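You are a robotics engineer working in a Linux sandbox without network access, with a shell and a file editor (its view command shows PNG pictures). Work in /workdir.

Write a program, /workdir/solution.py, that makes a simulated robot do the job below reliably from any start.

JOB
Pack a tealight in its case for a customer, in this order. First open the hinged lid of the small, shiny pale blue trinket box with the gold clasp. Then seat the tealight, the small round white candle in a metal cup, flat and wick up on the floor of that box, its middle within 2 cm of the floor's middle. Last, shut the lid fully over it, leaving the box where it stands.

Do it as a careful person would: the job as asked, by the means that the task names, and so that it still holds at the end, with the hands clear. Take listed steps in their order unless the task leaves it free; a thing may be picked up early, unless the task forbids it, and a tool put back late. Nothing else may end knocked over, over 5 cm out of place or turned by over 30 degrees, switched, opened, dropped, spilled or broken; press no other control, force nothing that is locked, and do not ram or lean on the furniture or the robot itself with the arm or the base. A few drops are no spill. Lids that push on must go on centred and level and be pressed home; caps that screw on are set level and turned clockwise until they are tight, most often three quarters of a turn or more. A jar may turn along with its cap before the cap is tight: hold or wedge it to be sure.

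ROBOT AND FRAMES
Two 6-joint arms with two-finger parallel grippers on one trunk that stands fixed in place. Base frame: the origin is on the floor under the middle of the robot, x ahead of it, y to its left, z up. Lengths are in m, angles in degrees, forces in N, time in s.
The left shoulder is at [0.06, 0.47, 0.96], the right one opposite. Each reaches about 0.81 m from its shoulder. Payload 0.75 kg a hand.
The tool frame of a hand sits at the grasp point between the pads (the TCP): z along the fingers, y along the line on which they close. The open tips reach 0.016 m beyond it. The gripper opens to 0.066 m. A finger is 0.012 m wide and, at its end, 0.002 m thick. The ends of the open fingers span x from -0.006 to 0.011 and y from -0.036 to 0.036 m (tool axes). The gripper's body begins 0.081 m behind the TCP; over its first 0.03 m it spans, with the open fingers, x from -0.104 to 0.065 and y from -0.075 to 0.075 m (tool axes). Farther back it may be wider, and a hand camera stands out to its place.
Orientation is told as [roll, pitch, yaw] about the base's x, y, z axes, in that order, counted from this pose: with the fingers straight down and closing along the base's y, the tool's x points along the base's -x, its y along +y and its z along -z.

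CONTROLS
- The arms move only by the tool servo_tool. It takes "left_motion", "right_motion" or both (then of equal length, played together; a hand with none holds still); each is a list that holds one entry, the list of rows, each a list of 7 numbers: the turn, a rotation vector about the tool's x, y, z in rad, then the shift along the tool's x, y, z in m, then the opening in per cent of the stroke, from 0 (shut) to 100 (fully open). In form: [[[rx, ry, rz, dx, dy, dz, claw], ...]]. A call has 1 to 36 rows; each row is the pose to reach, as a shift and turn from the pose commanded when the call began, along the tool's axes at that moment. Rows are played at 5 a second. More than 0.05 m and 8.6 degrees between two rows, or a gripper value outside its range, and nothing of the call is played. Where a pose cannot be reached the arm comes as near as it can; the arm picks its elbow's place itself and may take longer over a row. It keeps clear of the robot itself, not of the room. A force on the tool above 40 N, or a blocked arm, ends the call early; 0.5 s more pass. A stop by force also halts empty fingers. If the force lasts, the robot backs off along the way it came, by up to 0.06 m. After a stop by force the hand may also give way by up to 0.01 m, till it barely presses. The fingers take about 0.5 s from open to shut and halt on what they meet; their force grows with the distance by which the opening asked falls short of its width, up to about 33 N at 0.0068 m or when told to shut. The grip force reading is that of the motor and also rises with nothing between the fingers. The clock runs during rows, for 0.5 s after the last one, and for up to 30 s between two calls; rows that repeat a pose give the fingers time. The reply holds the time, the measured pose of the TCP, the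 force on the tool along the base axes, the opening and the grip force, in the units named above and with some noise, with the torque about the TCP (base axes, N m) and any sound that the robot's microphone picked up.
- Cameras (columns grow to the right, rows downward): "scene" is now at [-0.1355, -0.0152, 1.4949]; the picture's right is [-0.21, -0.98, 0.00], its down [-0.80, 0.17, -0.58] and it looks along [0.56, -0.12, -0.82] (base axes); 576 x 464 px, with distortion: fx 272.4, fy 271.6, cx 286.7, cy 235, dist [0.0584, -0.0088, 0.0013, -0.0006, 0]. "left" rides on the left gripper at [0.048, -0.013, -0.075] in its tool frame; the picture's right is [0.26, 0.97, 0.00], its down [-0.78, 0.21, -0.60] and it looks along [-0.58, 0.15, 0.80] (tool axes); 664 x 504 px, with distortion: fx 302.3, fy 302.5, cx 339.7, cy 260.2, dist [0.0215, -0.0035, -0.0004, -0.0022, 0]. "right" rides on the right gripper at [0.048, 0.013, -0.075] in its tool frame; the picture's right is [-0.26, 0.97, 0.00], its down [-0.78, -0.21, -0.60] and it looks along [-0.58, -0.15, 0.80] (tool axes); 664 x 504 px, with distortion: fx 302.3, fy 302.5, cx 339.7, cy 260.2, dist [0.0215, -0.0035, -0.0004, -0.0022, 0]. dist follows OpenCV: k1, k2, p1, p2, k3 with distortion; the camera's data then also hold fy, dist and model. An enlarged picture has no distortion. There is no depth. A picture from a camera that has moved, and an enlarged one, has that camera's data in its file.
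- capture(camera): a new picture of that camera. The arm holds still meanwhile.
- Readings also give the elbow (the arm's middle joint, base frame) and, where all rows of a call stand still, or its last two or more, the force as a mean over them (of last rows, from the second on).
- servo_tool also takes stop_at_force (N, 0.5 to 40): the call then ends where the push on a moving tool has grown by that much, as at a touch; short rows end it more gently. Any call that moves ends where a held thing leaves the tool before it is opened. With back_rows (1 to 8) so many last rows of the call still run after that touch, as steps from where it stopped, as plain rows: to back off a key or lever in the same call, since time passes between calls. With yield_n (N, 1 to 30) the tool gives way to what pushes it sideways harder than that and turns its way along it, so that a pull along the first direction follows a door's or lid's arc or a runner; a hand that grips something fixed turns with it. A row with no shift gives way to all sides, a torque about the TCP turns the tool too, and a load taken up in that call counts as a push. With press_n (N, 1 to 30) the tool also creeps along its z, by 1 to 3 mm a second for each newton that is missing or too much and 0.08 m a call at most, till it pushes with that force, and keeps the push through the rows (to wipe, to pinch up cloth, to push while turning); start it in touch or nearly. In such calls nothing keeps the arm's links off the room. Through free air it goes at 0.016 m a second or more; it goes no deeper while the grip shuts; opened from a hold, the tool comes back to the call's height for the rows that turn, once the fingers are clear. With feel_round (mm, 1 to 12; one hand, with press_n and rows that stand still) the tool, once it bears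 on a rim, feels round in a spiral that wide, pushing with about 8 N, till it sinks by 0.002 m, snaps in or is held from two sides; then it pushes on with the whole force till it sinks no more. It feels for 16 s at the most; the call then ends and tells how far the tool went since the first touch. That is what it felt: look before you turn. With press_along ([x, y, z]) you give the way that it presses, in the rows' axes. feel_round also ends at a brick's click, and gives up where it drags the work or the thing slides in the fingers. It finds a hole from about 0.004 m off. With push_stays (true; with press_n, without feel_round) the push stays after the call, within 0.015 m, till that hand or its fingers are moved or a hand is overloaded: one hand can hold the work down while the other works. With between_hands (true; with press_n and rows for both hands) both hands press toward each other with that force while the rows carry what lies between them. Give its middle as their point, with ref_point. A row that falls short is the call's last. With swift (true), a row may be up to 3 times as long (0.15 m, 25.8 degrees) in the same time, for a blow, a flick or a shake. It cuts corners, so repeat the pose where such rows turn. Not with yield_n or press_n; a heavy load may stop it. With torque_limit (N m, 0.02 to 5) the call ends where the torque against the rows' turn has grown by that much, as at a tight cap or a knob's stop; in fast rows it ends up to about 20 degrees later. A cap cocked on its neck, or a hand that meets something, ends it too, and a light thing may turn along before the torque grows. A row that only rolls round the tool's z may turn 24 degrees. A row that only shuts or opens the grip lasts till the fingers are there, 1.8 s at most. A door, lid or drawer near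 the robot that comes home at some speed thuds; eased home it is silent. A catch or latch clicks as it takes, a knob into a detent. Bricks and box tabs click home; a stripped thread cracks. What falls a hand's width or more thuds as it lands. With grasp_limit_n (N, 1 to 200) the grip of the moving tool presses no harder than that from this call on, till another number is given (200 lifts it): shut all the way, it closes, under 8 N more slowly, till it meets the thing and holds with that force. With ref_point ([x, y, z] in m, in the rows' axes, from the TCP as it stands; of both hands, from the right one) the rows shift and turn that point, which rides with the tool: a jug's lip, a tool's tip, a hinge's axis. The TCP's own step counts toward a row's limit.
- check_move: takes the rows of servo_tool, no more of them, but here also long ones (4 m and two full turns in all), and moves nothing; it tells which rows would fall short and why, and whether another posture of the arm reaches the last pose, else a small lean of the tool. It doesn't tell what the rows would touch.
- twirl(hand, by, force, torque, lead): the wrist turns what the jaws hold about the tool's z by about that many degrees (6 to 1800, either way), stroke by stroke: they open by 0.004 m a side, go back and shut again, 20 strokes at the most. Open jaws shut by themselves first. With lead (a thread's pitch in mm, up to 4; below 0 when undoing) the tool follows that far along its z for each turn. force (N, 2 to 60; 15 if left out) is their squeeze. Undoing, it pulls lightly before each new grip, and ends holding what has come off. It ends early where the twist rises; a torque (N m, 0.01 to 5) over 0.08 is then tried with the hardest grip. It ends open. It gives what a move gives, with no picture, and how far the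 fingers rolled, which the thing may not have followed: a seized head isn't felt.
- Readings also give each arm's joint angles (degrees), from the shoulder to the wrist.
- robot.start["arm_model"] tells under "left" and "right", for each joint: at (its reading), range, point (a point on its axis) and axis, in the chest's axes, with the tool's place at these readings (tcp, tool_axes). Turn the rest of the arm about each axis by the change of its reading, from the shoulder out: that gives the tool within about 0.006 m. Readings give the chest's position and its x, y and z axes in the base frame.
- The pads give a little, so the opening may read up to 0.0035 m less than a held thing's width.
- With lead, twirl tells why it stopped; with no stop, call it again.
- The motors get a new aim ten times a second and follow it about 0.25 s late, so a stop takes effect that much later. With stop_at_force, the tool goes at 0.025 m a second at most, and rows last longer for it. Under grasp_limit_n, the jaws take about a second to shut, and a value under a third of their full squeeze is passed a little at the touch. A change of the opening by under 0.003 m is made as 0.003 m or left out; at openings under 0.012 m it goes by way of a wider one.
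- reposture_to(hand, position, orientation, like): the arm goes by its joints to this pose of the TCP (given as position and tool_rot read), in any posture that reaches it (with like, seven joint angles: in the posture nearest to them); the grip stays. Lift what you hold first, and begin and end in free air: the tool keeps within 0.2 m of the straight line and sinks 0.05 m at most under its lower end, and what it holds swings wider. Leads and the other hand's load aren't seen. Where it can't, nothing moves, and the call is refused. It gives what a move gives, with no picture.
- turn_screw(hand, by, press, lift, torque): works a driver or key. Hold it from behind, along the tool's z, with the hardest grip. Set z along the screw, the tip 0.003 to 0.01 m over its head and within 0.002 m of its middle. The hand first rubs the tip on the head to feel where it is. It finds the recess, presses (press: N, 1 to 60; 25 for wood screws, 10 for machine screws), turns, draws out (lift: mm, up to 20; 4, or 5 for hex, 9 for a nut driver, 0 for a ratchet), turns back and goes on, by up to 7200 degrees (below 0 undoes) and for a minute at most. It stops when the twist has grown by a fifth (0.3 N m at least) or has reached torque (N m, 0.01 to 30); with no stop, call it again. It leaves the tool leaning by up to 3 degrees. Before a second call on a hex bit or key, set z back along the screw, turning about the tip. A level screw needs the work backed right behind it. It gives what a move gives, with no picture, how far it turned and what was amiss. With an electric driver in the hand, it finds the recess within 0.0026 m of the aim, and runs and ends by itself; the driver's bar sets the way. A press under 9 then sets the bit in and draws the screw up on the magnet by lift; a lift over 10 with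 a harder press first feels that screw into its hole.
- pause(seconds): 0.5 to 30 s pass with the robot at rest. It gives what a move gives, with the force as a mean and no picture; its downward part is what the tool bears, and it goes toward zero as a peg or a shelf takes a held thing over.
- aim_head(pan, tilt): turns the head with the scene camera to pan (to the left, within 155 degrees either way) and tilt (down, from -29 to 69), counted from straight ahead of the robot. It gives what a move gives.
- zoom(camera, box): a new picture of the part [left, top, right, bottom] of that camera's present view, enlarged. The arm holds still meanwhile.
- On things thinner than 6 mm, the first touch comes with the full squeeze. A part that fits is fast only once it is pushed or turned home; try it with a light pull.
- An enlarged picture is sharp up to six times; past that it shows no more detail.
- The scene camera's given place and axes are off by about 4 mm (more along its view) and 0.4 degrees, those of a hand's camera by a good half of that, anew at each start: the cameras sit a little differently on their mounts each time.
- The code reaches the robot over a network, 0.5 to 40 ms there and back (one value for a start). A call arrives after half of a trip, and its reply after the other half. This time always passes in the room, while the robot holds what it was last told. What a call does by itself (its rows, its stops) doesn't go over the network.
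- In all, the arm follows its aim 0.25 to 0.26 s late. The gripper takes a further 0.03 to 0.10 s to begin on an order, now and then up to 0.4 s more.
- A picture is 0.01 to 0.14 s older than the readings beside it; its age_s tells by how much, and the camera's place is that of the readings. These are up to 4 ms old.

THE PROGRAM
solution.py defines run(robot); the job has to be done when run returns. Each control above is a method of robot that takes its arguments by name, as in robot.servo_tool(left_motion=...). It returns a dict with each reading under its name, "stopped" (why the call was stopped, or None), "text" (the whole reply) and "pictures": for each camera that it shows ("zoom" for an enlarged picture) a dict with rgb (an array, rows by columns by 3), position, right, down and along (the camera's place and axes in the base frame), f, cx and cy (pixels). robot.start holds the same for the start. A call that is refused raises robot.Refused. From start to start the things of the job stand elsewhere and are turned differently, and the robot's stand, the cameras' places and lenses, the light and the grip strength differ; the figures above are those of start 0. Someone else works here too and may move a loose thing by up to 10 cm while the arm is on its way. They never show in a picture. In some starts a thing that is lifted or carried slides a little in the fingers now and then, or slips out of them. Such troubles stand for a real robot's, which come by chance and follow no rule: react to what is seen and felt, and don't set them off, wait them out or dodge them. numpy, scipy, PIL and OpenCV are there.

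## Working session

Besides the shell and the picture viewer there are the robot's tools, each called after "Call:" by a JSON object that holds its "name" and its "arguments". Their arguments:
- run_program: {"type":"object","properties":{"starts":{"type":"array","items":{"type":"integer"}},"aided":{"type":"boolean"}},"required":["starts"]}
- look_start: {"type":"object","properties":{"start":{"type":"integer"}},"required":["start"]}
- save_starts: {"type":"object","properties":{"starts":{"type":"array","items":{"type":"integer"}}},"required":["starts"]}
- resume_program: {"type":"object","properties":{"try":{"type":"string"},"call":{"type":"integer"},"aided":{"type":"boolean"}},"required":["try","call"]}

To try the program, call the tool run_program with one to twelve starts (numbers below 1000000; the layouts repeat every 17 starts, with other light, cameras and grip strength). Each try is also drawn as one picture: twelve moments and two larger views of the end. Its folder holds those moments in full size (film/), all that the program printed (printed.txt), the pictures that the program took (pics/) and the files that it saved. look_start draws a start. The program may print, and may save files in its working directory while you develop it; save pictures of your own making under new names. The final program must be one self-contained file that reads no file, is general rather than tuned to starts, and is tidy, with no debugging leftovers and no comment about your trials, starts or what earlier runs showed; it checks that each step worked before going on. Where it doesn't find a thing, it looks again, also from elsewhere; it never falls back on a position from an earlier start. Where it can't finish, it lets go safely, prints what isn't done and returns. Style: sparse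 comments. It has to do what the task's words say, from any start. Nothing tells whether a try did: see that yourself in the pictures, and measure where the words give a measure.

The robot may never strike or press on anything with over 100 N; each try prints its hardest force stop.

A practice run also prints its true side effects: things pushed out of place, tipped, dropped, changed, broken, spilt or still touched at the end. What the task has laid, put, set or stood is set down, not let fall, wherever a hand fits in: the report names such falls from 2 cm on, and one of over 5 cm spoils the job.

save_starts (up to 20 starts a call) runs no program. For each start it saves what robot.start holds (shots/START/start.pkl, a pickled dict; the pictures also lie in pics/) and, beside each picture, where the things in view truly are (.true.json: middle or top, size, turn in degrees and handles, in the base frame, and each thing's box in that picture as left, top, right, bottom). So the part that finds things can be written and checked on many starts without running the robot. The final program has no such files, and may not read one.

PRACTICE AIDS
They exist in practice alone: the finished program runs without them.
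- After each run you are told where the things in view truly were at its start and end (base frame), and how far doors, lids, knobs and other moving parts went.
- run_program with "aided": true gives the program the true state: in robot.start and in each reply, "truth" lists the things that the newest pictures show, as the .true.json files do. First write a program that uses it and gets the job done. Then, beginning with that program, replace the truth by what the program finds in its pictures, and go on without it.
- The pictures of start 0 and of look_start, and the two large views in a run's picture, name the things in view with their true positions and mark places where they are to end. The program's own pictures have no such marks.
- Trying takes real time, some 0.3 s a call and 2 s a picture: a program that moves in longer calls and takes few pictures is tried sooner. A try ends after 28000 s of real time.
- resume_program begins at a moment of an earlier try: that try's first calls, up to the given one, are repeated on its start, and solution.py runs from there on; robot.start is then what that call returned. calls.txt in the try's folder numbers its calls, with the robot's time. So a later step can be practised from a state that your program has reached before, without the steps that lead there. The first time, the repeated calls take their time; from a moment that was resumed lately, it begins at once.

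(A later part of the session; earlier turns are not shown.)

View /tmp/m.jpg

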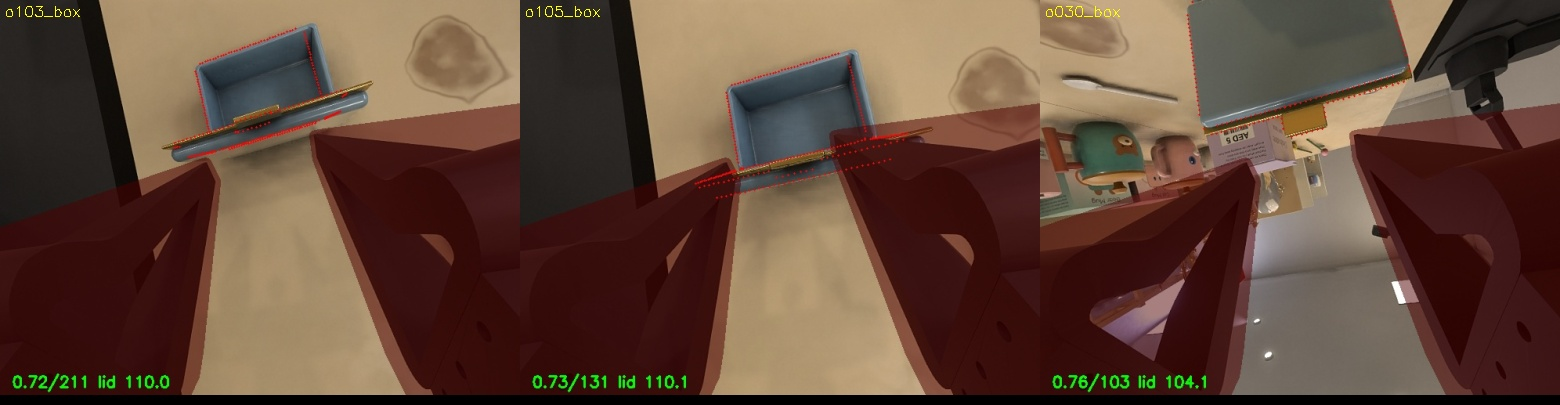

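```bash
cd /workdir/dev; cat mk.sh; wc -l p*.py; cat p1.py
```

```text
#!/bin/bash
# mk.sh [final] : assemble solution.py
cd /workdir/dev
if [ "$1" = final ]; then cat p1.py p2.py p3.py p4.py > ../solution.py; else cat p1.py p2.py p3.py p4.py dbg.py $1 > ../solution.py; fi
python3 -m py_compile ../solution.py && wc -l ../solution.py
  375 p1.py
  190 p2.py
  216 p3.py
  360 p4.py
 1141 total
"""Open the trinket box, seat the tealight on its floor and shut the lid.

Lengths are in metres and angles in degrees. The box's frame has its origin under
the middle of the box, x toward the clasp and z up.
"""
from collections import namedtuple
from itertools import product

import cv2
import numpy as np
from scipy import ndimage
from scipy.spatial.transform import Rotation

COUNTER = 0.92
WORK_MIDDLE, WORK_HALF = np.array([0.47, 0.05, COUNTER]), (0.27, 0.45)
UP = np.array([0.0, 0.0, 1.0])
FINGERS_DOWN = np.diag([-1.0, 1.0, -1.0])
STROKE = 0.066
PAD = np.array([0.003, 0.0, 0.0125])

BOX = np.array([0.0425, 0.060, 0.045])
WALL = 0.0045
FLOOR = 0.005
HINGE = np.array([-0.0445, 0.0, 0.045])
LID_OPEN = 105.0
TAB = np.array([0.0537, 0.0, 0.048])
TAB_WIDTH = 0.024
CANDLE_RADIUS = 0.019
CANDLE_HEIGHT = 0.016
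RELEASE_GAP = 0.046
PINCH_FORCE, GRIP_FORCE = 3, 14
TRIES = 12

Part = namedtuple("Part", "centre axes half rounding blue")
Fit = namedtuple("Fit", "position axes lid score seen")
Plan = namedtuple("Plan", "cost arm x position axes")


class Setback(Exception):
    """A step did not work out and may be tried again."""


class Slip(Setback):
    """What was held has left the pads."""


def turn(order, *angles):
    angles = np.stack(np.broadcast_arrays(*angles), -1)
    flat = Rotation.from_euler(order, angles.reshape(-1, len(order)), degrees=True)
    return flat.as_matrix().reshape(angles.shape[:-1] + (3, 3))


def tool_axes(yaw, tilt, roll=0.0):
    return turn("ZYX", yaw, -tilt, roll) @ FINGERS_DOWN


def length(v):
    return np.linalg.norm(v, axis=-1)


def unit(v):
    return v / (length(v)[..., None] + 1e-12)


def ring(count):
    a = np.arange(count) * 2 * np.pi / count
    return np.c_[np.cos(a), np.sin(a), 0 * a]


# ---------------------------------------------------------------- shapes

def box_parts(lid):
    """Body, lid, the lid's gold plate and the clasp, as rounded blocks."""
    swing = turn("Y", -lid)

    def on_lid(centre, half, rounding, blue):
        return Part(HINGE + swing @ (centre - HINGE), swing, np.array(half), rounding, blue)

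    return [Part(UP * BOX[2] / 2, np.eye(3), BOX * [1, 1, 0.5], 0.004, True),
            on_lid((0, 0, 0.052), (0.0412, 0.0587, 0.0046), 0.004, True),
            on_lid((0, 0, 0.0464), (0.0428, 0.0607, 0.0012), 0, False),
            on_lid((0.0495, 0, 0.0481), (0.0078, TAB_WIDTH / 2, 0.0025), 0, False)]


def block_distance(points, centre, half):
    q = np.abs(points - centre) - half
    return length(np.maximum(q, 0)) + np.minimum(q.max(-1), 0)


def ray_depths(parts, eye, points):
    """Where the rays from the eye enter each part; 1 is at the points themselves."""
    depths = []
    for part in parts:
        start, ray = (eye - part.centre) @ part.axes, (points - eye) @ part.axes + 1e-12
        half = part.half - 0.3 * part.rounding
        a, b = (-half - start) / ray, (half - start) / ray
        enter, leave = np.minimum(a, b).max(1), np.maximum(a, b).min(1)
        depths.append(np.where((enter < leave) & (enter > 0), enter, np.inf))
    return np.array(depths)


def silhouette(part, eye, spacing=0.003):
    eye, core = (eye - part.centre) @ part.axes, part.half - part.rounding
    points, normals = [np.zeros((0, 3))], [np.zeros((0, 3))]
    for a, i, j in ((0, 1, 2), (1, 2, 0), (2, 0, 1)):
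        count = int(2 * (core[a] - 0.001) / spacing)
        for si, sj in ((-1, -1), (-1, 1), (1, -1), (1, 1)):
            if count < 2 or (si * eye[i] > part.half[i]) == (sj * eye[j] > part.half[j]):
                continue
            edge, out = np.zeros((count, 3)), np.zeros(3)
            edge[:, a] = (np.arange(count) - (count - 1) / 2) * spacing
            edge[:, i], edge[:, j] = si * core[i], sj * core[j]
            out[i], out[j] = eye[j] - edge[0, j], edge[0, i] - eye[i]
            out = unit(out) * np.sign(out[i] * si + out[j] * sj)
            points.append(edge + part.rounding * out)
            normals.append(np.tile(out, (count, 1)))
    return part.centre + np.vstack(points) @ part.axes.T, np.vstack(normals) @ part.axes.T


def box_edges(eye, lid):
    """Visible borders between blue, background and gold: points, normals away from the bluer side, parts."""
    parts = box_parts(lid)
    outlines = [silhouette(part, eye) for part in parts]
    points, normals = (np.vstack(column) for column in zip(*outlines))
    owner = np.repeat(np.arange(len(parts)), [len(p) for p, _ in outlines])
    own = owner, np.arange(len(owner))
    inside, on, beside = (ray_depths(parts, eye, points + step * normals) for step in (-0.001, 0, 0.0012))
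    inside[own], on[own], beside[own] = np.minimum(inside[own], 1), np.inf, np.inf
    blue = np.array([1 if part.blue else -1 for part in parts])
    side = np.sign(blue[inside.argmin(0)] - blue[beside.argmin(0)] * np.isfinite(beside.min(0)))
    keep = (on.min(0) > 0.99) & (side != 0)
    if lid < 20:
        keep &= (owner > 0) | (points[:, 2] < BOX[2] - 0.006)
    return points[keep], (normals * side[:, None])[keep], owner[keep]


def finger_corners(gap, side, depths):
    """Corners of a finger's cross-sections at these distances from its tip."""
    d = np.asarray(depths)
    front = np.interp(d, [0, 0.05, 0.062, 0.072], [0.0085, 0.019, 0.031, 0.024])
    back = np.interp(d, [0, 0.065, 0.072], [-0.0017, -0.027, -0.02])
    inner, outer = gap / 2 + np.minimum(0.1 * d, 0.004), gap / 2 + np.minimum(0.002 + 0.4 * d, 0.027)
    return np.stack([np.c_[x, side * y, 0.016 - d]
                     for x, y in ((front, outer), (back, inner), (front, inner), (back, outer))])


def block_frame(low, high, spacing=0.011):
    ticks = [np.linspace(a, b, int(np.ceil((b - a) / spacing)) + 1) for a, b in zip(low, high)]
    grid = np.stack(np.meshgrid(*ticks, indexing="ij"), -1).reshape(-1, 3)
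    return grid[(np.isclose(grid, low) | np.isclose(grid, high)).sum(1) >= 2]


HAND_BODY = np.vstack([
    block_frame((-0.035, -0.077, -0.103), (0.022, 0.077, -0.073)),
    block_frame((0.038, -0.022, -0.093), (0.064, 0.022, -0.069), 0.022),
    block_frame((-0.105, -0.024, -0.135), (-0.085, 0.024, -0.092), 0.024),
    block_frame((-0.085, -0.022, -0.135), (-0.040, 0.022, -0.107), 0.015),
    block_frame((-0.040, -0.030, -0.230), (0.030, 0.030, -0.110), 0.030)])


def hand_points(gap):
    fingers = [finger_corners(gap, side, np.arange(0, 0.09, 0.006)).reshape(-1, 3) for side in (-1, 1)]
    return np.vstack(fingers + [HAND_BODY])


# ---------------------------------------------------------------- pictures

class View:
    """A picture with its camera."""

    def __init__(self, picture):
        self.rgb = np.ascontiguousarray(picture["rgb"])
        self.eye = np.array(picture["position"], float)
        self.axes = np.array([picture[k] for k in ("right", "down", "along")], float).T
        self.focal = np.array([picture["f"], picture.get("fy", picture["f"])])
        self.middle = np.array([picture["cx"], picture["cy"]])
        self.dist = picture.get("dist", np.zeros(5))
        self.size = np.array(self.rgb.shape[1::-1])
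        self.hidden = np.zeros(self.rgb.shape[:2], np.float32)
        smooth = cv2.GaussianBlur(self.rgb.astype(np.float32), (0, 0), 0.8)
        red, green, blue = np.moveaxis(smooth, 2, 0)
        self.logs = np.log(smooth + 20)
        self.blueness = (blue - red) / (blue + red + 30)
        self.goldlessness = self.blueness + 0.25 * self.logs[..., 2]
        self.whiteness = np.log(np.minimum(red, blue) + 20)
        self.darkness = -np.log((red + green + blue) / 3 + 20)

    def project(self, points):
        local = (points - self.eye) @ self.axes
        x, y = np.moveaxis(np.clip(local[..., :2] / np.maximum(local[..., 2:], 1e-3), -3, 3), -1, 0)
        k1, k2, p1, p2, k3 = self.dist
        r2 = np.minimum(x * x + y * y, 3)
        radial = 1 + k1 * r2 + k2 * r2 ** 2 + k3 * r2 ** 3
        bent = np.stack([x * radial + 2 * p1 * x * y + p2 * (r2 + 2 * x * x),
                         y * radial + 2 * p2 * x * y + p1 * (r2 + 2 * y * y)], -1)
        return bent * self.focal + self.middle

    def pixels_per_metre(self, point):
        return self.focal[0] / ((point - self.eye) @ self.axes[:, 2])

    def read(self, image, points, outside=np.nan):
        return pixel_values(image, self.project(points), outside)

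    def colours(self, points):
        return np.stack([self.read(self.logs[..., c], points, 0) for c in range(3)], -1)

    def open_at(self, points):
        return self.read(self.hidden, points, 1.0) < 0.5


def pixel_values(image, pixels, outside=np.nan):
    return ndimage.map_coordinates(image, [pixels[..., 1], pixels[..., 0]], order=1, cval=outside)


def outline_mask(view, shapes, margin):
    mask = np.zeros(view.hidden.shape, np.uint8)
    for points in shapes:
        cv2.fillConvexPoly(mask, cv2.convexHull(np.round(view.project(points)).astype(np.int32)), 1)
    disc = cv2.getStructuringElement(cv2.MORPH_ELLIPSE, (2 * margin + 1,) * 2)
    return cv2.dilate(mask, disc).astype(np.float32)


def match_edges(view, images, which, points, normals, reach):
    """The steepest fall of the image within reach of each model edge: pixel, normal, height."""
    at = view.project(points)
    along = view.project(points + 0.001 * unit(np.cross(normals, points - view.eye))) - at
    across = unit(along[:, ::-1] * [-1, 1])
    across *= np.sign(((view.project(points + 0.001 * normals) - at) * across).sum(1))[:, None]
    steps = np.arange(-reach - 2, reach + 2.1, 0.5)
    line = at[:, None] + steps[:, None] * across[:, None]
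    values = np.choose(which[:, None], [pixel_values(image, line) for image in images])
    values[pixel_values(view.hidden, line, 1.0) > 0.01] = np.nan
    fall, steps = np.nan_to_num(values[:, :-6] - values[:, 6:]), steps[3:-3]
    k = np.clip((fall * np.exp(-0.5 * (steps / reach) ** 2)).argmax(1), 1, len(steps) - 2)
    a, b, c = (fall[np.arange(len(at)), k + i] for i in (-1, 0, 1))
    offset = steps[k] + 0.5 * np.clip((a - c) / (2 * np.minimum(a - 2 * b + c, -1e-6)), -1, 1)
    return at + offset[:, None] * across, across, b


def fit_edges(view, images, edges, position, axes, lid, pivot, doubt, reaches, contrast):
    """Move a model onto the picture's edges.

    edges(eye, lid) gives points, normals, weights, which ride on the lid and which image shows them.
    doubt is the prior spread of the shift, of the turn about the pivot and of the lid's angle.
    """
    doubt, x = np.asarray(doubt, float), np.zeros(7)

    def pose():
        spin = Rotation.from_rotvec(x[3:6], degrees=True).as_matrix()
        return pivot + x[:3] + spin @ (position - pivot), spin @ axes

    for reach in reaches:
        p, R = pose()
        angle = lid + x[6]
        points, normals, trust, riding, which = edges((view.eye - p) @ R, angle)
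        if len(points) < 8:
            return Fit(p, R, angle, 0.0, 0.0)
        seen = view.open_at(p + points @ R.T)
        target, across, fall = match_edges(view, images, which, p + points @ R.T, normals @ R.T, reach)
        weight = trust * np.clip((fall / contrast - 0.25) / 0.75, 0, 1)
        for _ in range(3):
            p, R = pose()
            sweep = np.radians(np.cross(points - HINGE, [0, 1, 0])) * riding[:, None] @ R.T
            world = p + points @ R.T + sweep * (lid + x[6] - angle)
            at = view.project(world)
            miss = ((target - at) * across).sum(1)
            slope = np.stack([((view.project(world + 1e-4 * e) - at) * across).sum(1) / 1e-4
                              for e in np.eye(3)], 1)
            J = np.c_[slope, np.radians(np.cross(world - pivot - x[:3], slope)), (slope * sweep).sum(1)] * doubt
            w = weight / (1 + (4 * miss / reach) ** 2) / (1 + reach / 2) ** 2
            x += doubt * np.linalg.solve(J.T @ (J * w[:, None]) + np.eye(7),
                                         J.T @ (w * miss) - x / (doubt + 1e-12))
    good = (weight * (np.abs(miss) < reach / 2))[seen].sum()
    return Fit(*pose(), lid + x[6], good / (trust[seen].sum() + 1), trust[seen].sum())


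def fit_rigid(view, image, points, normals, position, axes, doubt, reaches, contrast):
    none = np.zeros(len(points), int)
    edges = points, normals, none + 1, none, none
    return fit_edges(view, [image], lambda *_: edges, position, axes, 0, position, doubt + [0], reaches, contrast)


def fit_box(view, position, axes, lid, pivot, doubt, reaches):
    def edges(eye, angle):
        points, normals, owner = box_edges(eye, angle)
        faint = (owner == 0) & (points[:, 2] < BOX[2] - 0.006)
        gold = (owner > 1) & (lid > 20)
        return points, normals, np.where(faint, 0.2, np.where(owner > 1, 0.6, 1.0)), owner > 0, gold.astype(int)

    return fit_edges(view, [view.blueness, view.goldlessness], edges, position, axes, lid, pivot, doubt, reaches, 0.12)


def fit_candle(view, top, axes, doubt, reaches):
    """Fit the rim of the tealight, where the colour of its wax ends."""
    out = ring(60)
    wax = np.median(view.colours(top + 0.008 * out), 0)
    change = view.logs - wax
    likeness = -length(change - 0.85 * change.mean(2, keepdims=True))
    return fit_rigid(view, likeness, out * CANDLE_RADIUS, out, top, axes, doubt, reaches, 0.06)


def plan_grid(middle, half, step):
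    ticks = [np.arange(m - h, m + h, step) for m, h in zip(middle, half)]
    return np.stack(np.meshgrid(*ticks, [middle[2]], indexing="ij"), -1)[:, :, 0]


def peaks(score, size, count):
    score = np.nan_to_num(score, nan=-9)
    found = np.argwhere((score == ndimage.maximum_filter(score, size)) & (score > -9))
    return [tuple(k) for k in found[np.argsort(-score[tuple(found.T)])[:count]]]


def box_guesses(view, middle, half, lid):
    """Poses of the box in an overview, the likeliest first."""
    grid = plan_grid(middle + UP * (0.045 if lid < 20 else 0.06), half, 0.005)
    blue = np.nan_to_num(view.read(view.blueness, grid), nan=-0.2)
    blob = ndimage.gaussian_filter(blue, 5) - 0.7 * ndimage.gaussian_filter(blue, 18)
    fits = []
    for k in peaks(blob, 17, 3):
        for yaw in range(0, 360, 30):
            axes = turn("Z", yaw)
            guess = np.r_[grid[k][:2], middle[2]] + axes[:, 0] * (0 if lid < 20 else 0.015)
            fits.append(fit_box(view, guess, axes, lid, guess, [0.05, 0.05, 0.008, 0, 0, 40, 0], (18, 14, 10, 6, 4, 3)))
    return sorted(fits, key=lambda fit: -fit.score)


def clasp_contrast(view, position, axes):
    """How clearly the three free edges of the shut lid's clasp show."""
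    def step(first, last, normal):
        across = np.linspace(-0.003, 0.003, 7)[:, None, None] * normal
        colours = view.colours(position + (np.linspace(first, last, 6) + across) @ axes.T)
        return length(colours[2:] - colours[:-2]).mean(1).max()

    left, right = (step((0.05, y, 0.05), (0.055, y, 0.05), (0, 1, 0)) for y in (TAB_WIDTH / 2, -TAB_WIDTH / 2))
    return left * right * step((0.0573, -0.009, 0.05), (0.0573, 0.009, 0.05), (1, 0, 0))


def candle_guesses(view, middle, half, count=4):
    """Places at the height of middle where a white disc of the tealight's size shows."""
    step = 0.002
    grid = plan_grid(middle, half, step)
    white = ndimage.gaussian_filter(np.nan_to_num(view.read(view.whiteness, grid), nan=4.5), 0.8)
    warm = ndimage.gaussian_filter(np.nan_to_num(view.read(view.blueness, grid), nan=-0.2), 0.8)

    def falls(image):
        def shifted(v):
            return ndimage.shift(image, -np.round(v[:2] / step), order=0, mode="nearest")
        return np.array([shifted(v * 0.013) - shifted(v * 0.023) for v in ring(16)])

    inside = ndimage.uniform_filter(white, 11)
    uneven = np.sqrt(np.maximum(ndimage.uniform_filter(white ** 2, 11) - inside ** 2, 0))
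    rim = np.sort(np.minimum(falls(white), 0.4), 0)[2:10].mean(0) + np.clip(falls(warm), 0, 0.1).mean(0)
    score = np.where(view.open_at(grid), rim - uneven, np.nan)
    return [grid[k] for k in peaks(score, 15, count) if score[k] > 0.04]


def wick_contrast(view, top, axes):
    """How much darker the darkest spot near the middle is than the wax around it."""
    spots = plan_grid(np.array([0, 0, 0.001]), (0.005, 0.005), 0.0004).reshape(-1, 3)
    wax = view.read(view.whiteness, top + ring(24) * 0.011 @ axes.T, 0)
    return np.median(wax) - view.read(view.whiteness, top + spots @ axes.T, 9).min()


def bare_counter(view, around):
    """Pixels of the evenly coloured top that surrounds this point, soft shadows included."""
    logs = np.log(cv2.GaussianBlur(view.rgb.astype(np.float32), (0, 0), 1.3) + 10)
    tint = logs - logs.mean(2, keepdims=True)
    crisp = np.abs(logs - cv2.GaussianBlur(logs, (0, 0), 2)).max(2)
    crisp = ndimage.grey_closing(crisp, 3) + np.hypot(*np.gradient(tint, axis=(0, 1))).max(2)
    near = np.clip(view.project(around + ring(90) * 0.13).astype(int), 0, view.size - 1)
    usual = np.median(tint[near[:, 1], near[:, 0]], 0)
    plain = ndimage.binary_opening((crisp < 0.028) & (length(tint - usual) < 0.16), np.ones((5, 5)))
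    labels = ndimage.label(plain)[0]
    votes = np.bincount(labels[near[:, 1], near[:, 0]], minlength=2)
    return ndimage.binary_dilation(labels == votes[1:].argmax() + 1, iterations=3)
```

```bash
cd /workdir/dev; cat p2.py
```

```text
# ---------------------------------------------------------------- arms

def rotate(axes, vectors):
    return (axes @ np.asarray(vectors)[..., None])[..., 0]


def transposed(axes):
    return np.swapaxes(axes, -1, -2)


def placed(points, position, axes):
    """The points of one frame at each of several poses."""
    return position[..., None, :] + points @ transposed(axes)


def angle_between(a, b):
    return np.degrees(np.arccos(np.clip((unit(a) * unit(b)).sum(-1), -1, 1)))


class Arm:
    """One arm, with what has been learnt of its joints' slack and of where its hand truly is."""

    UPPER, FORE, HAND = 0.3059, 0.300, 0.1997
    SLACK = np.array([[0.15, 2.3, 0.7, 0.3, 0.35, 0.25], [-0.15, 0.25, -0.25, -0.25, -0.3, -0.25]])
    DOUBT = np.array([1.2, 0.8, 1.2, 3.0, 2.0, 2.5, 0.004, 0.004, 0.002])

    def __init__(self, robot, name):
        self.robot, self.name = robot, name
        self.side = 1 if name == "left" else -1
        self.shoulder = np.array([0.06, 0.47 * self.side, 0.96])
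        self.slack = self.SLACK.copy()
        self.offsets, self.shift, self.doubt = np.zeros(6), np.zeros(3), np.diag(self.DOUBT ** 2)
        self.parked = self.sighted = False
        self.load = None
        self.opening = STROKE
        self.way_out = None
        self.note(robot.start)
        self.aim = self.joints.copy()
        self.home = self.inverse(self.shoulder + [0.24, 0, 0.21], FINGERS_DOWN)[0]
        self.lens = View(robot.start["pictures"][name])
        position, axes = self.pose()
        self.lens.eye, self.lens.axes = (self.lens.eye - position) @ axes, axes.T @ self.lens.axes
        self.align_lens()

    def note(self, reply):
        q = reply[self.name + "_joint angles"]
        self.joints = np.array([-self.side * q[0], q[1] + 11.23, q[3] - 11.23,
                                -self.side * q[4], q[5], -self.side * q[6]])
        self.gap = reply[self.name + "_finger_gap"]

    def links(self, joints):
        """Elbow, wrist and the tool's axes as the motors read them."""
        q = np.moveaxis(joints, -1, 0)
        upper, fore = turn("ZY", q[0], q[1]), turn("ZY", q[0], q[1] + q[2])
        elbow = self.shoulder + self.UPPER * upper[..., 2]
        return elbow, elbow + self.FORE * fore[..., 2], fore @ turn("ZYZ", *q[3:])

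    def read_pose(self, joints):
        _, wrist, axes = self.links(joints)
        return wrist + self.HAND * axes[..., 2], axes

    def pose(self, joints=None):
        position, axes = self.read_pose((self.joints if joints is None else joints) + self.offsets)
        return position + self.shift, axes

    def correct(self, position, axes):
        """Learn the joints' offsets from a sighting of where the hand truly is (a Kalman step)."""
        def apart(p, R):
            return np.concatenate([p - origin, Rotation.from_matrix(R @ frame.T).as_rotvec(degrees=True)], -1)

        origin, frame = self.pose()
        slopes = np.c_[apart(*self.pose(self.joints + 0.01 * np.eye(6))).T / 0.01, np.eye(6, 3)]
        self.doubt += np.diag((self.DOUBT * np.repeat([0.1, 0.5], [6, 3])) ** 2)
        noise = np.diag(np.repeat([0.001, 0.6], 3) ** 2)
        gain = self.doubt @ slopes.T @ np.linalg.inv(slopes @ self.doubt @ slopes.T + noise)
        change = gain @ apart(position, axes)
        self.offsets, self.shift = self.offsets + change[:6], self.shift + change[6:]
        self.doubt -= gain @ slopes @ self.doubt
        self.sighted = True

    def inverse(self, position, axes):
        """Joint angles for a true pose, and how far the wrist then is from the shoulder."""
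        wrist = position - self.shift - self.HAND * axes[..., 2] - self.shoulder
        stretch = length(wrist)
        bend = np.arccos(np.clip((stretch ** 2 - self.UPPER ** 2 - self.FORE ** 2)
                                 / (2 * self.UPPER * self.FORE), -1, 0.99))
        lean = np.arccos(wrist[..., 2] / stretch) - np.arctan2(self.FORE * np.sin(bend),
                                                               self.UPPER + self.FORE * np.cos(bend))
        pan = np.arctan2(wrist[..., 1], wrist[..., 0])
        rest = transposed(turn("ZY", np.degrees(pan), np.degrees(lean + bend))) @ axes
        joints = [pan, lean, bend, np.arctan2(rest[..., 1, 2], rest[..., 0, 2]),
                  np.arccos(np.clip(rest[..., 2, 2], -1, 1)), np.arctan2(rest[..., 2, 1], -rest[..., 2, 0])]
        return np.degrees(np.stack(joints, -1)) - self.offsets, stretch

    def subdivided(self, way, step, degrees):
        position, axes = self.read_pose(way)
        turns = np.degrees(Rotation.from_matrix(transposed(axes[:-1]) @ axes[1:]).magnitude())
        turns = np.maximum(turns, np.abs(np.diff(way, axis=0)).max(1))
        counts = np.ceil(np.maximum(length(np.diff(position, axis=0)) / step, turns / degrees) + 1e-9)
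        return np.vstack([np.linspace(a, b, int(n) + 1)[1:] for a, b, n in zip(way, way[1:], counts)])

    def play(self, aims, **options):
        for first in range(0, len(aims), 36):
            part = aims[first:first + 36]
            (origin, frame), (position, axes) = self.read_pose(self.aim), self.read_pose(part)
            rows = np.c_[Rotation.from_matrix(frame.T @ axes).as_rotvec(), (position - origin) @ frame,
                         np.full(len(part), min(100, 100 * self.opening / STROKE))]
            reply = self.robot.servo_tool(**{self.name + "_motion": [rows.tolist()]}, **options)
            self.note(reply)
            self.aim = part[-1]
            if reply["stopped"]:
                self.aim = self.joints
                raise (Slip if "left the tool" in reply["stopped"] else Setback)(reply["stopped"])

    def follow(self, way, step=0.025):
        """Go through these joint angles, aiming beyond them by each joint's slack."""
        aims, last = [self.aim], self.joints
        heading = np.full(6, -1)
        for goal in self.subdivided(np.vstack([self.joints, way]), step, 7):
            moves = np.abs(goal - last) > 0.06
            heading = np.where(moves, goal > last, heading)
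            aims.append(np.where(moves, goal - self.slack[heading, range(6)], aims[-1]))
            last = np.where(moves, goal, last)
        self.play(self.subdivided(np.array(aims + aims[-1:]), 0.045, 8))
        return heading

    def settle(self, way, step=0.025, tolerance=0.0013):
        """Follow the way and correct its end till the readings agree."""
        goal = way[-1]
        for _ in range(4):
            heading = self.follow(way, step)
            for j in np.flatnonzero(heading >= 0):
                k = heading[j], j
                felt = np.clip(self.joints[j] - self.aim[j], self.SLACK[k] - 0.9, self.SLACK[k] + 0.9)
                self.slack[k] += 0.7 * (felt - self.slack[k])
            way, miss = [goal], length(self.pose()[0] - self.pose(goal)[0])
            if miss < tolerance:
                return
        if miss > tolerance + 0.005:
            raise Setback(f"the {self.name} hand did not get where it was sent")

    def open_to(self, gap):
        self.opening = gap
        self.play(np.tile(self.aim, (3, 1)))

    def grip(self, force, width):
        self.opening = 0.0
        for _ in range(3):
            self.play(np.tile(self.aim, (4, 1)), grasp_limit_n=force)
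            if self.gap < width + 0.001:
                break
        if not self.holds(width):
            raise Setback(f"the {self.name} hand did not get a good hold")

    def holds(self, width):
        return -0.005 < self.gap - width < 0.003

    def reposture(self, joints):
        position, axes = self.read_pose(joints)
        angles = Rotation.from_matrix(axes @ FINGERS_DOWN).as_euler("xyz", degrees=True)
        self.note(self.robot.reposture_to(hand=self.name, position=position.tolist(), orientation=angles.tolist()))
        self.aim = joints

    def align_lens(self):
        """Find where the camera sits on its mount from the outline of the open fingers."""
        points, normals = [], []
        for side in (-1, 1):
            front, back = finger_corners(self.gap, side, np.arange(0.003, 0.04, 0.003))[:2]
            tip = np.linspace(*finger_corners(self.gap, side, [0.0])[1:3, 0], 9)
            for edge, normal in ((front, (1, 0.3 * side, 0)), (back, (-1, -0.5 * side, 0)), (tip, (0, -side, 0.5))):
                points.append(edge)
                normals.append(np.tile(unit(np.array(normal)), (len(edge), 1)))
        fit = fit_rigid(self.lens, self.lens.darkness, np.vstack(points), np.vstack(normals), np.zeros(3), np.eye(3),
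                        [0.003] * 3 + [0] * 3, (25, 15, 8, 5, 4), 0.5)
        if fit.score > 0.3:
            self.lens.eye = self.lens.eye - fit.position

    def blind_spots(self, load=None):
        """What the fingers and their load hide from the hand's camera."""
        shapes = [finger_corners(self.gap, side, np.arange(0, 0.08, 0.006)).reshape(-1, 3) for side in (-1, 1)]
        return outline_mask(self.lens, shapes + ([] if load is None else [load]), 6)

    def look(self):
        view = View(self.robot.capture(camera=self.name)["pictures"][self.name])
        position, axes = self.pose()
        view.eye, view.axes = position + axes @ self.lens.eye, axes @ self.lens.axes
        view.hidden = self.blind_spots()
        return view
```

```bash
cd /workdir/dev; cat p3.py
```

```text
# ---------------------------------------------------------------- planning

def over(value, limit, scale):
    return (np.maximum(value - limit, 0) / scale) ** 2


def search(cost, starts, spread, near=None):
    """Minimise a cost that takes many candidates at once, from the best few starts or close to near."""
    random = np.random.default_rng(0)
    pool = np.array(starts if near is None else [near], float)
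    costs = np.concatenate([cost(pool[k:k + 100]) for k in range(0, len(pool), 100)])
    for k, (kept, tries) in enumerate([(12, 8)] * 4 + [(4, 15)] * 4 + [(2, 25)] * 4):
        best = np.argsort(costs)[:kept]
        steps = random.normal(size=(len(best), tries, len(spread))) * spread * 0.82 ** k
        trial = np.hstack([pool[best, None], pool[best, None] + steps])
        scores = cost(trial.reshape(-1, len(spread))).reshape(len(best), -1)
        if near is not None:
            scores += 0.5 * length((trial - near) / (spread + 1e-9)) ** 2
        pool, costs = trial[range(len(best)), scores.argmin(1)], scores.min(1)
    return costs.min(), pool[costs.argmin()]


def candle_points(top, axes):
    rim = ring(12) * CANDLE_RADIUS
    return placed(np.vstack([rim, rim - UP * CANDLE_HEIGHT]), top, axes)


def box_corners(box):
    signs = np.array(list(product((-1, 1), repeat=3)))
    return [placed(placed(signs * part.half, part.centre, part.axes), box.position, box.axes)
            for part in box_parts(box.lid)]


class Clutter:
    """Distances to whatever else stands on the counter, judged from its outline in an overview."""

    CELL, TALLEST = 0.01, 0.125

    def __init__(self, view, box, shapes):
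        plan = plan_grid(WORK_MIDDLE, WORK_HALF, self.CELL)
        self.origin = plan[0, 0]
        levels = np.arange(0, 0.25, self.CELL)
        cells = plan[:, :, None] + levels[:, None] * UP
        bare = bare_counter(view, box.position).astype(np.float32)
        known = outline_mask(view, shapes, 8)
        self.bare = view.read(bare, plan, 0) > 0.5
        covered = view.read(np.maximum(bare, known), cells, 1) < 0.5
        footing = ndimage.binary_opening(covered[..., 0] & (np.cumsum(self.bare, 0) > 1), np.ones((3, 3)))
        labels = ndimage.label(footing)[0]
        footing &= np.bincount(labels.ravel())[labels] > 30
        solid = np.logical_and.accumulate(covered, 2) & footing[..., None] & (levels < self.TALLEST)
        self.distances = ndimage.distance_transform_edt(~solid, self.CELL) - self.CELL / 2

    def distance(self, points):
        index = np.moveaxis((points - self.origin) / self.CELL, -1, 0)
        return ndimage.map_coordinates(self.distances, index, order=1, mode="nearest")

    def free_spots(self, margin):
        spots = np.argwhere(ndimage.distance_transform_edt(self.bare, self.CELL) > margin)
        return self.origin + np.c_[spots * self.CELL, np.zeros(len(spots))]


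class Planner:
    """Chooses hand poses that are within reach and clear of everything."""

    def __init__(self):
        self.box = self.clutter = None

    def box_distance(self, points, lid):
        local = (points - self.box.position) @ self.box.axes
        body, top, plate, tab = box_parts(0)
        outside = block_distance(local, body.centre, body.half)
        hollow = block_distance(local, UP * BOX[2], BOX - [WALL, WALL, -1])
        on_lid = (local - HINGE) @ turn("Y", -np.asarray(lid, float)) + HINGE
        cover = np.minimum(block_distance(on_lid, top.centre, top.half - top.rounding) - top.rounding,
                           block_distance(on_lid, plate.centre, plate.half))
        return np.minimum(np.maximum(outside, -hollow), cover), block_distance(on_lid, tab.centre, tab.half)

    def room(self, arm, joints, gap, load=None, lid=None):
        """The least clearance of hand, load and forearm. With lid given, the clasp may be touched."""
        position, axes = arm.pose(joints)
        shape = hand_points(gap)
        elbow, wrist, _ = arm.links(joints)
        groups = [(placed(shape, position, axes), 0.06 * (0.016 - shape[:, 2])),
                  (np.moveaxis(np.linspace(elbow, wrist, 10), 0, -2), 0.035)]
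        if load is not None:
            groups.append((placed(load, position, axes), 0))
        rooms = []
        for points, padding in groups:
            box, tab = self.box_distance(points, self.box.lid if lid is None else lid)
            others = np.minimum(self.clutter.distance(points), points[..., 2] - COUNTER + 0.008)
            rooms.append((np.minimum(others, box if lid is not None else np.minimum(box, tab)) - padding).min(-1))
        return np.min(rooms, 0)

    def penalty(self, arm, position, axes, gap, wanted, **scene):
        """What speaks against each series of poses; the last axis runs along the series."""
        joints, stretch = arm.inverse(position, axes)
        lean, bend, roll = joints[..., 1], joints[..., 4], joints[..., 5]
        strain = (over(stretch, 0.57, 0.01) + over(stretch, 0.597, 0.0006) + over(lean, 73, 1)
                  + over(bend, 116, 1) + over(-bend, -15, 1) + over(np.abs(roll), 162, 1.2)
                  + over(np.abs(joints[..., 3]), 80, 5)).max(-1) + over(np.ptp(roll, axis=-1), 120, 1)
        hopeful = strain < strain.min() + 150
        crowding = np.full(len(strain), 100.0)
        room = self.room(arm, joints[hopeful], gap, **scene)
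        crowding[hopeful] = (over(-room, -wanted, 0.002) + over(-room, -0.3 * wanted, 0.0005)).max(-1)
        return strain + crowding

    def route(self, arm, goal, wanted):
        """Joint angles from here to the goal, raised at the shoulder wherever that is needed."""
        way = np.linspace(arm.joints, goal, 21)
        lifts = np.arange(0, 36, 1.5)
        raised = way[:, None] - lifts[:, None] * np.eye(6)[1]
        room = self.room(arm, raised, arm.gap, arm.load)
        share = np.linspace(0, 0.05, len(way))
        wanted = np.minimum(wanted, np.minimum(room[0, 0] + 3 * share, room[-1, 0] + 3 * share[::-1]))
        need = lifts[np.minimum(room - wanted[:, None], -1e-6).argmax(1)]
        way[:, 1] -= ndimage.maximum_filter1d(need, 3)
        return np.vstack([way, goal])

    def off_clasp(self, lids, axes):
        """The step that takes the fingers clear of the clasp."""
        outward = (self.box.axes @ turn("Y", -lids))[..., 0]
        return 0.025 * unit((0.3 + 4 * lids[:, None] / LID_OPEN) * outward - axes[..., 2])

    def swinging(self, x, lids):
        """Poses that pinch the clasp's edges, with a pose off the clasp at either end.

        x holds the hand's lean at the start, middle and end, its twist at both ends, and its facing.
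        """
        lids = np.r_[lids[0], lids, lids[-1]]
        share = lids / LID_OPEN
        lean = x[:, :3] @ np.array([(1 - share) * (1 - 2 * share), 4 * share * (1 - share), share * (2 * share - 1)])
        twist = x[:, 3:5] @ np.array([1 - share, share])
        axes = self.box.axes @ turn("YXY", -lids, twist, lids + lean) @ turn("Z", x[:, 5:6]) @ FINGERS_DOWN
        position = self.box.position + (HINGE + turn("Y", -lids) @ (TAB - HINGE)) @ self.box.axes.T - axes @ PAD
        position[:, [0, -1]] += self.off_clasp(lids, axes)[:, [0, -1]]
        return position, axes

    def swing(self, arm, lids, near=None):
        """How to carry the lid by its clasp through these angles."""
        few = np.linspace(lids[0], lids[-1], 7)
        wanted = np.r_[0.009, np.full(len(few), 0.003), 0.009]

        def cost(x):
            manner = (((x[:, 3:5] / 4) ** 2).sum(1) + ((x[:, 0] - x[:, 2] - 30) / 40) ** 2
                      + ((x[:, 0] - 15) / 25) ** 2 + ((x[:, 0] - 2 * x[:, 1] + x[:, 2]) / 15) ** 2
                      + 3 * (x[:, 5] == 0) - 2 * arm.sighted)
            return manner + self.penalty(arm, *self.swinging(x, few), TAB_WIDTH + 0.006, wanted,
                                         lid=np.r_[few[0], few, few[-1]])

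        starts = [(a, (a + b) / 2, b, twist, twist, facing) for a in range(-30, 50, 15) for b in range(-50, 70, 22)
                  for twist in (-8, 8) for facing in (0, 180)]
        value, x = search(cost, starts, np.array([7, 7, 7, 4, 4, 0]), near)
        return Plan(value, arm, x, *(series[0] for series in self.swinging(x[None], lids)))

    def lowering(self, arm, x, foot, load=None):
        """Poses on the way down to a tealight that stands, or is to stand, at foot.

        x holds yaw, tilt, roll, a lean toward the shoulder at the top, and an offset from foot.
        """
        axes = tool_axes(*x.T[:3])
        tips = np.vstack([finger_corners(2 * CANDLE_RADIUS, side, [0.0])[:, 0] for side in (-1, 1)])
        if load is None:
            middle, height = PAD, 0.004 - (axes[:, 2] @ tips.T).min(1)
        else:
            middle, height = load.mean(0), -(axes[:, 2] @ np.vstack([load, tips]).T).min(1)
        middle_at = foot + np.c_[x[:, 4:], height + axes[:, 2] @ middle]
        share = np.linspace(1, 0, 4)
        about = unit(np.cross(foot - arm.shoulder, UP))
        leans = Rotation.from_rotvec(np.outer(x[:, 3:4] * share, about), degrees=True).as_matrix()
        axes = leans.reshape(-1, len(share), 3, 3) @ axes[:, None]
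        rise = 0.056 if self.in_box(foot) else 0.045
        return middle_at[:, None] + np.outer(share, rise * UP) - axes @ middle, axes

    def handling(self, arm, foot, taking, tilt=None, near=None):
        """How to take the tealight at foot or set it down there; tilt is that of a matching grasp."""
        load = None if taking else arm.load
        gap = STROKE if taking and not self.in_box(foot) else RELEASE_GAP

        def cost(x):
            position, axes = self.lowering(arm, x, foot, load)
            manner = (x[:, 3] / 6) ** 2 + (length(x[:, 4:]) / 0.003) ** 2
            if load is not None:
                manner += (angle_between(axes[:, -1] @ (load[0] - load[12]), UP) / 5) ** 2
            else:
                manner += (x[:, 2] / 4) ** 2 + over(np.abs(x[:, 1]), 35, 4)
                manner += ((x[:, 1] - 15) / 20) ** 2 if tilt is None else ((x[:, 1] - tilt) / 4) ** 2
            return manner + self.penalty(arm, position, axes, gap, 0.009)

        starts = list(product(range(-180, 180, 15), range(-30, 50, 10), [0], [4], [0], [0]))
        leeway = 0 if taking else 0.003
        value, x = search(cost, starts, np.array([10, 6, 4, 3, leeway, leeway]), near)
        return Plan(value, arm, x, *(series[0] for series in self.lowering(arm, x[None], foot, load)))

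    def in_box(self, point):
        return bool((np.abs((point - self.box.position) @ self.box.axes)[:2] < BOX[:2]).all())

    def viewpoint(self, arm, position, axes, marks, wanted):
        """A pose close to this one from which the hand's camera sees the marks."""
        arm.lens.hidden = arm.blind_spots(arm.load)

        def poses(x):
            return position + x[:, :3], axes @ turn("YX", x[:, 3], x[:, 4])

        def cost(x):
            p, R = poses(x)
            seen = arm.lens.open_at((marks - p[:, None]) @ R).mean(1)
            manner = (length(x[:, :3]) / 0.04) ** 2 + (length(x[:, 3:]) / 7) ** 2 + over(-seen, -0.9, 0.1)
            return manner + self.penalty(arm, p[:, None], R[:, None], arm.gap, wanted, load=arm.load)

        starts = [(x, y, z, lean, 0) for x, y in product((-0.06, 0, 0.06), repeat=2)
                  for z in (0.02, 0.06, 0.1) for lean in (-15, 0, 15)]
        _, x = search(cost, starts, np.array([0.02, 0.02, 0.02, 6, 4]))
        return arm.inverse(*poses(x[None]))[0][0]
```

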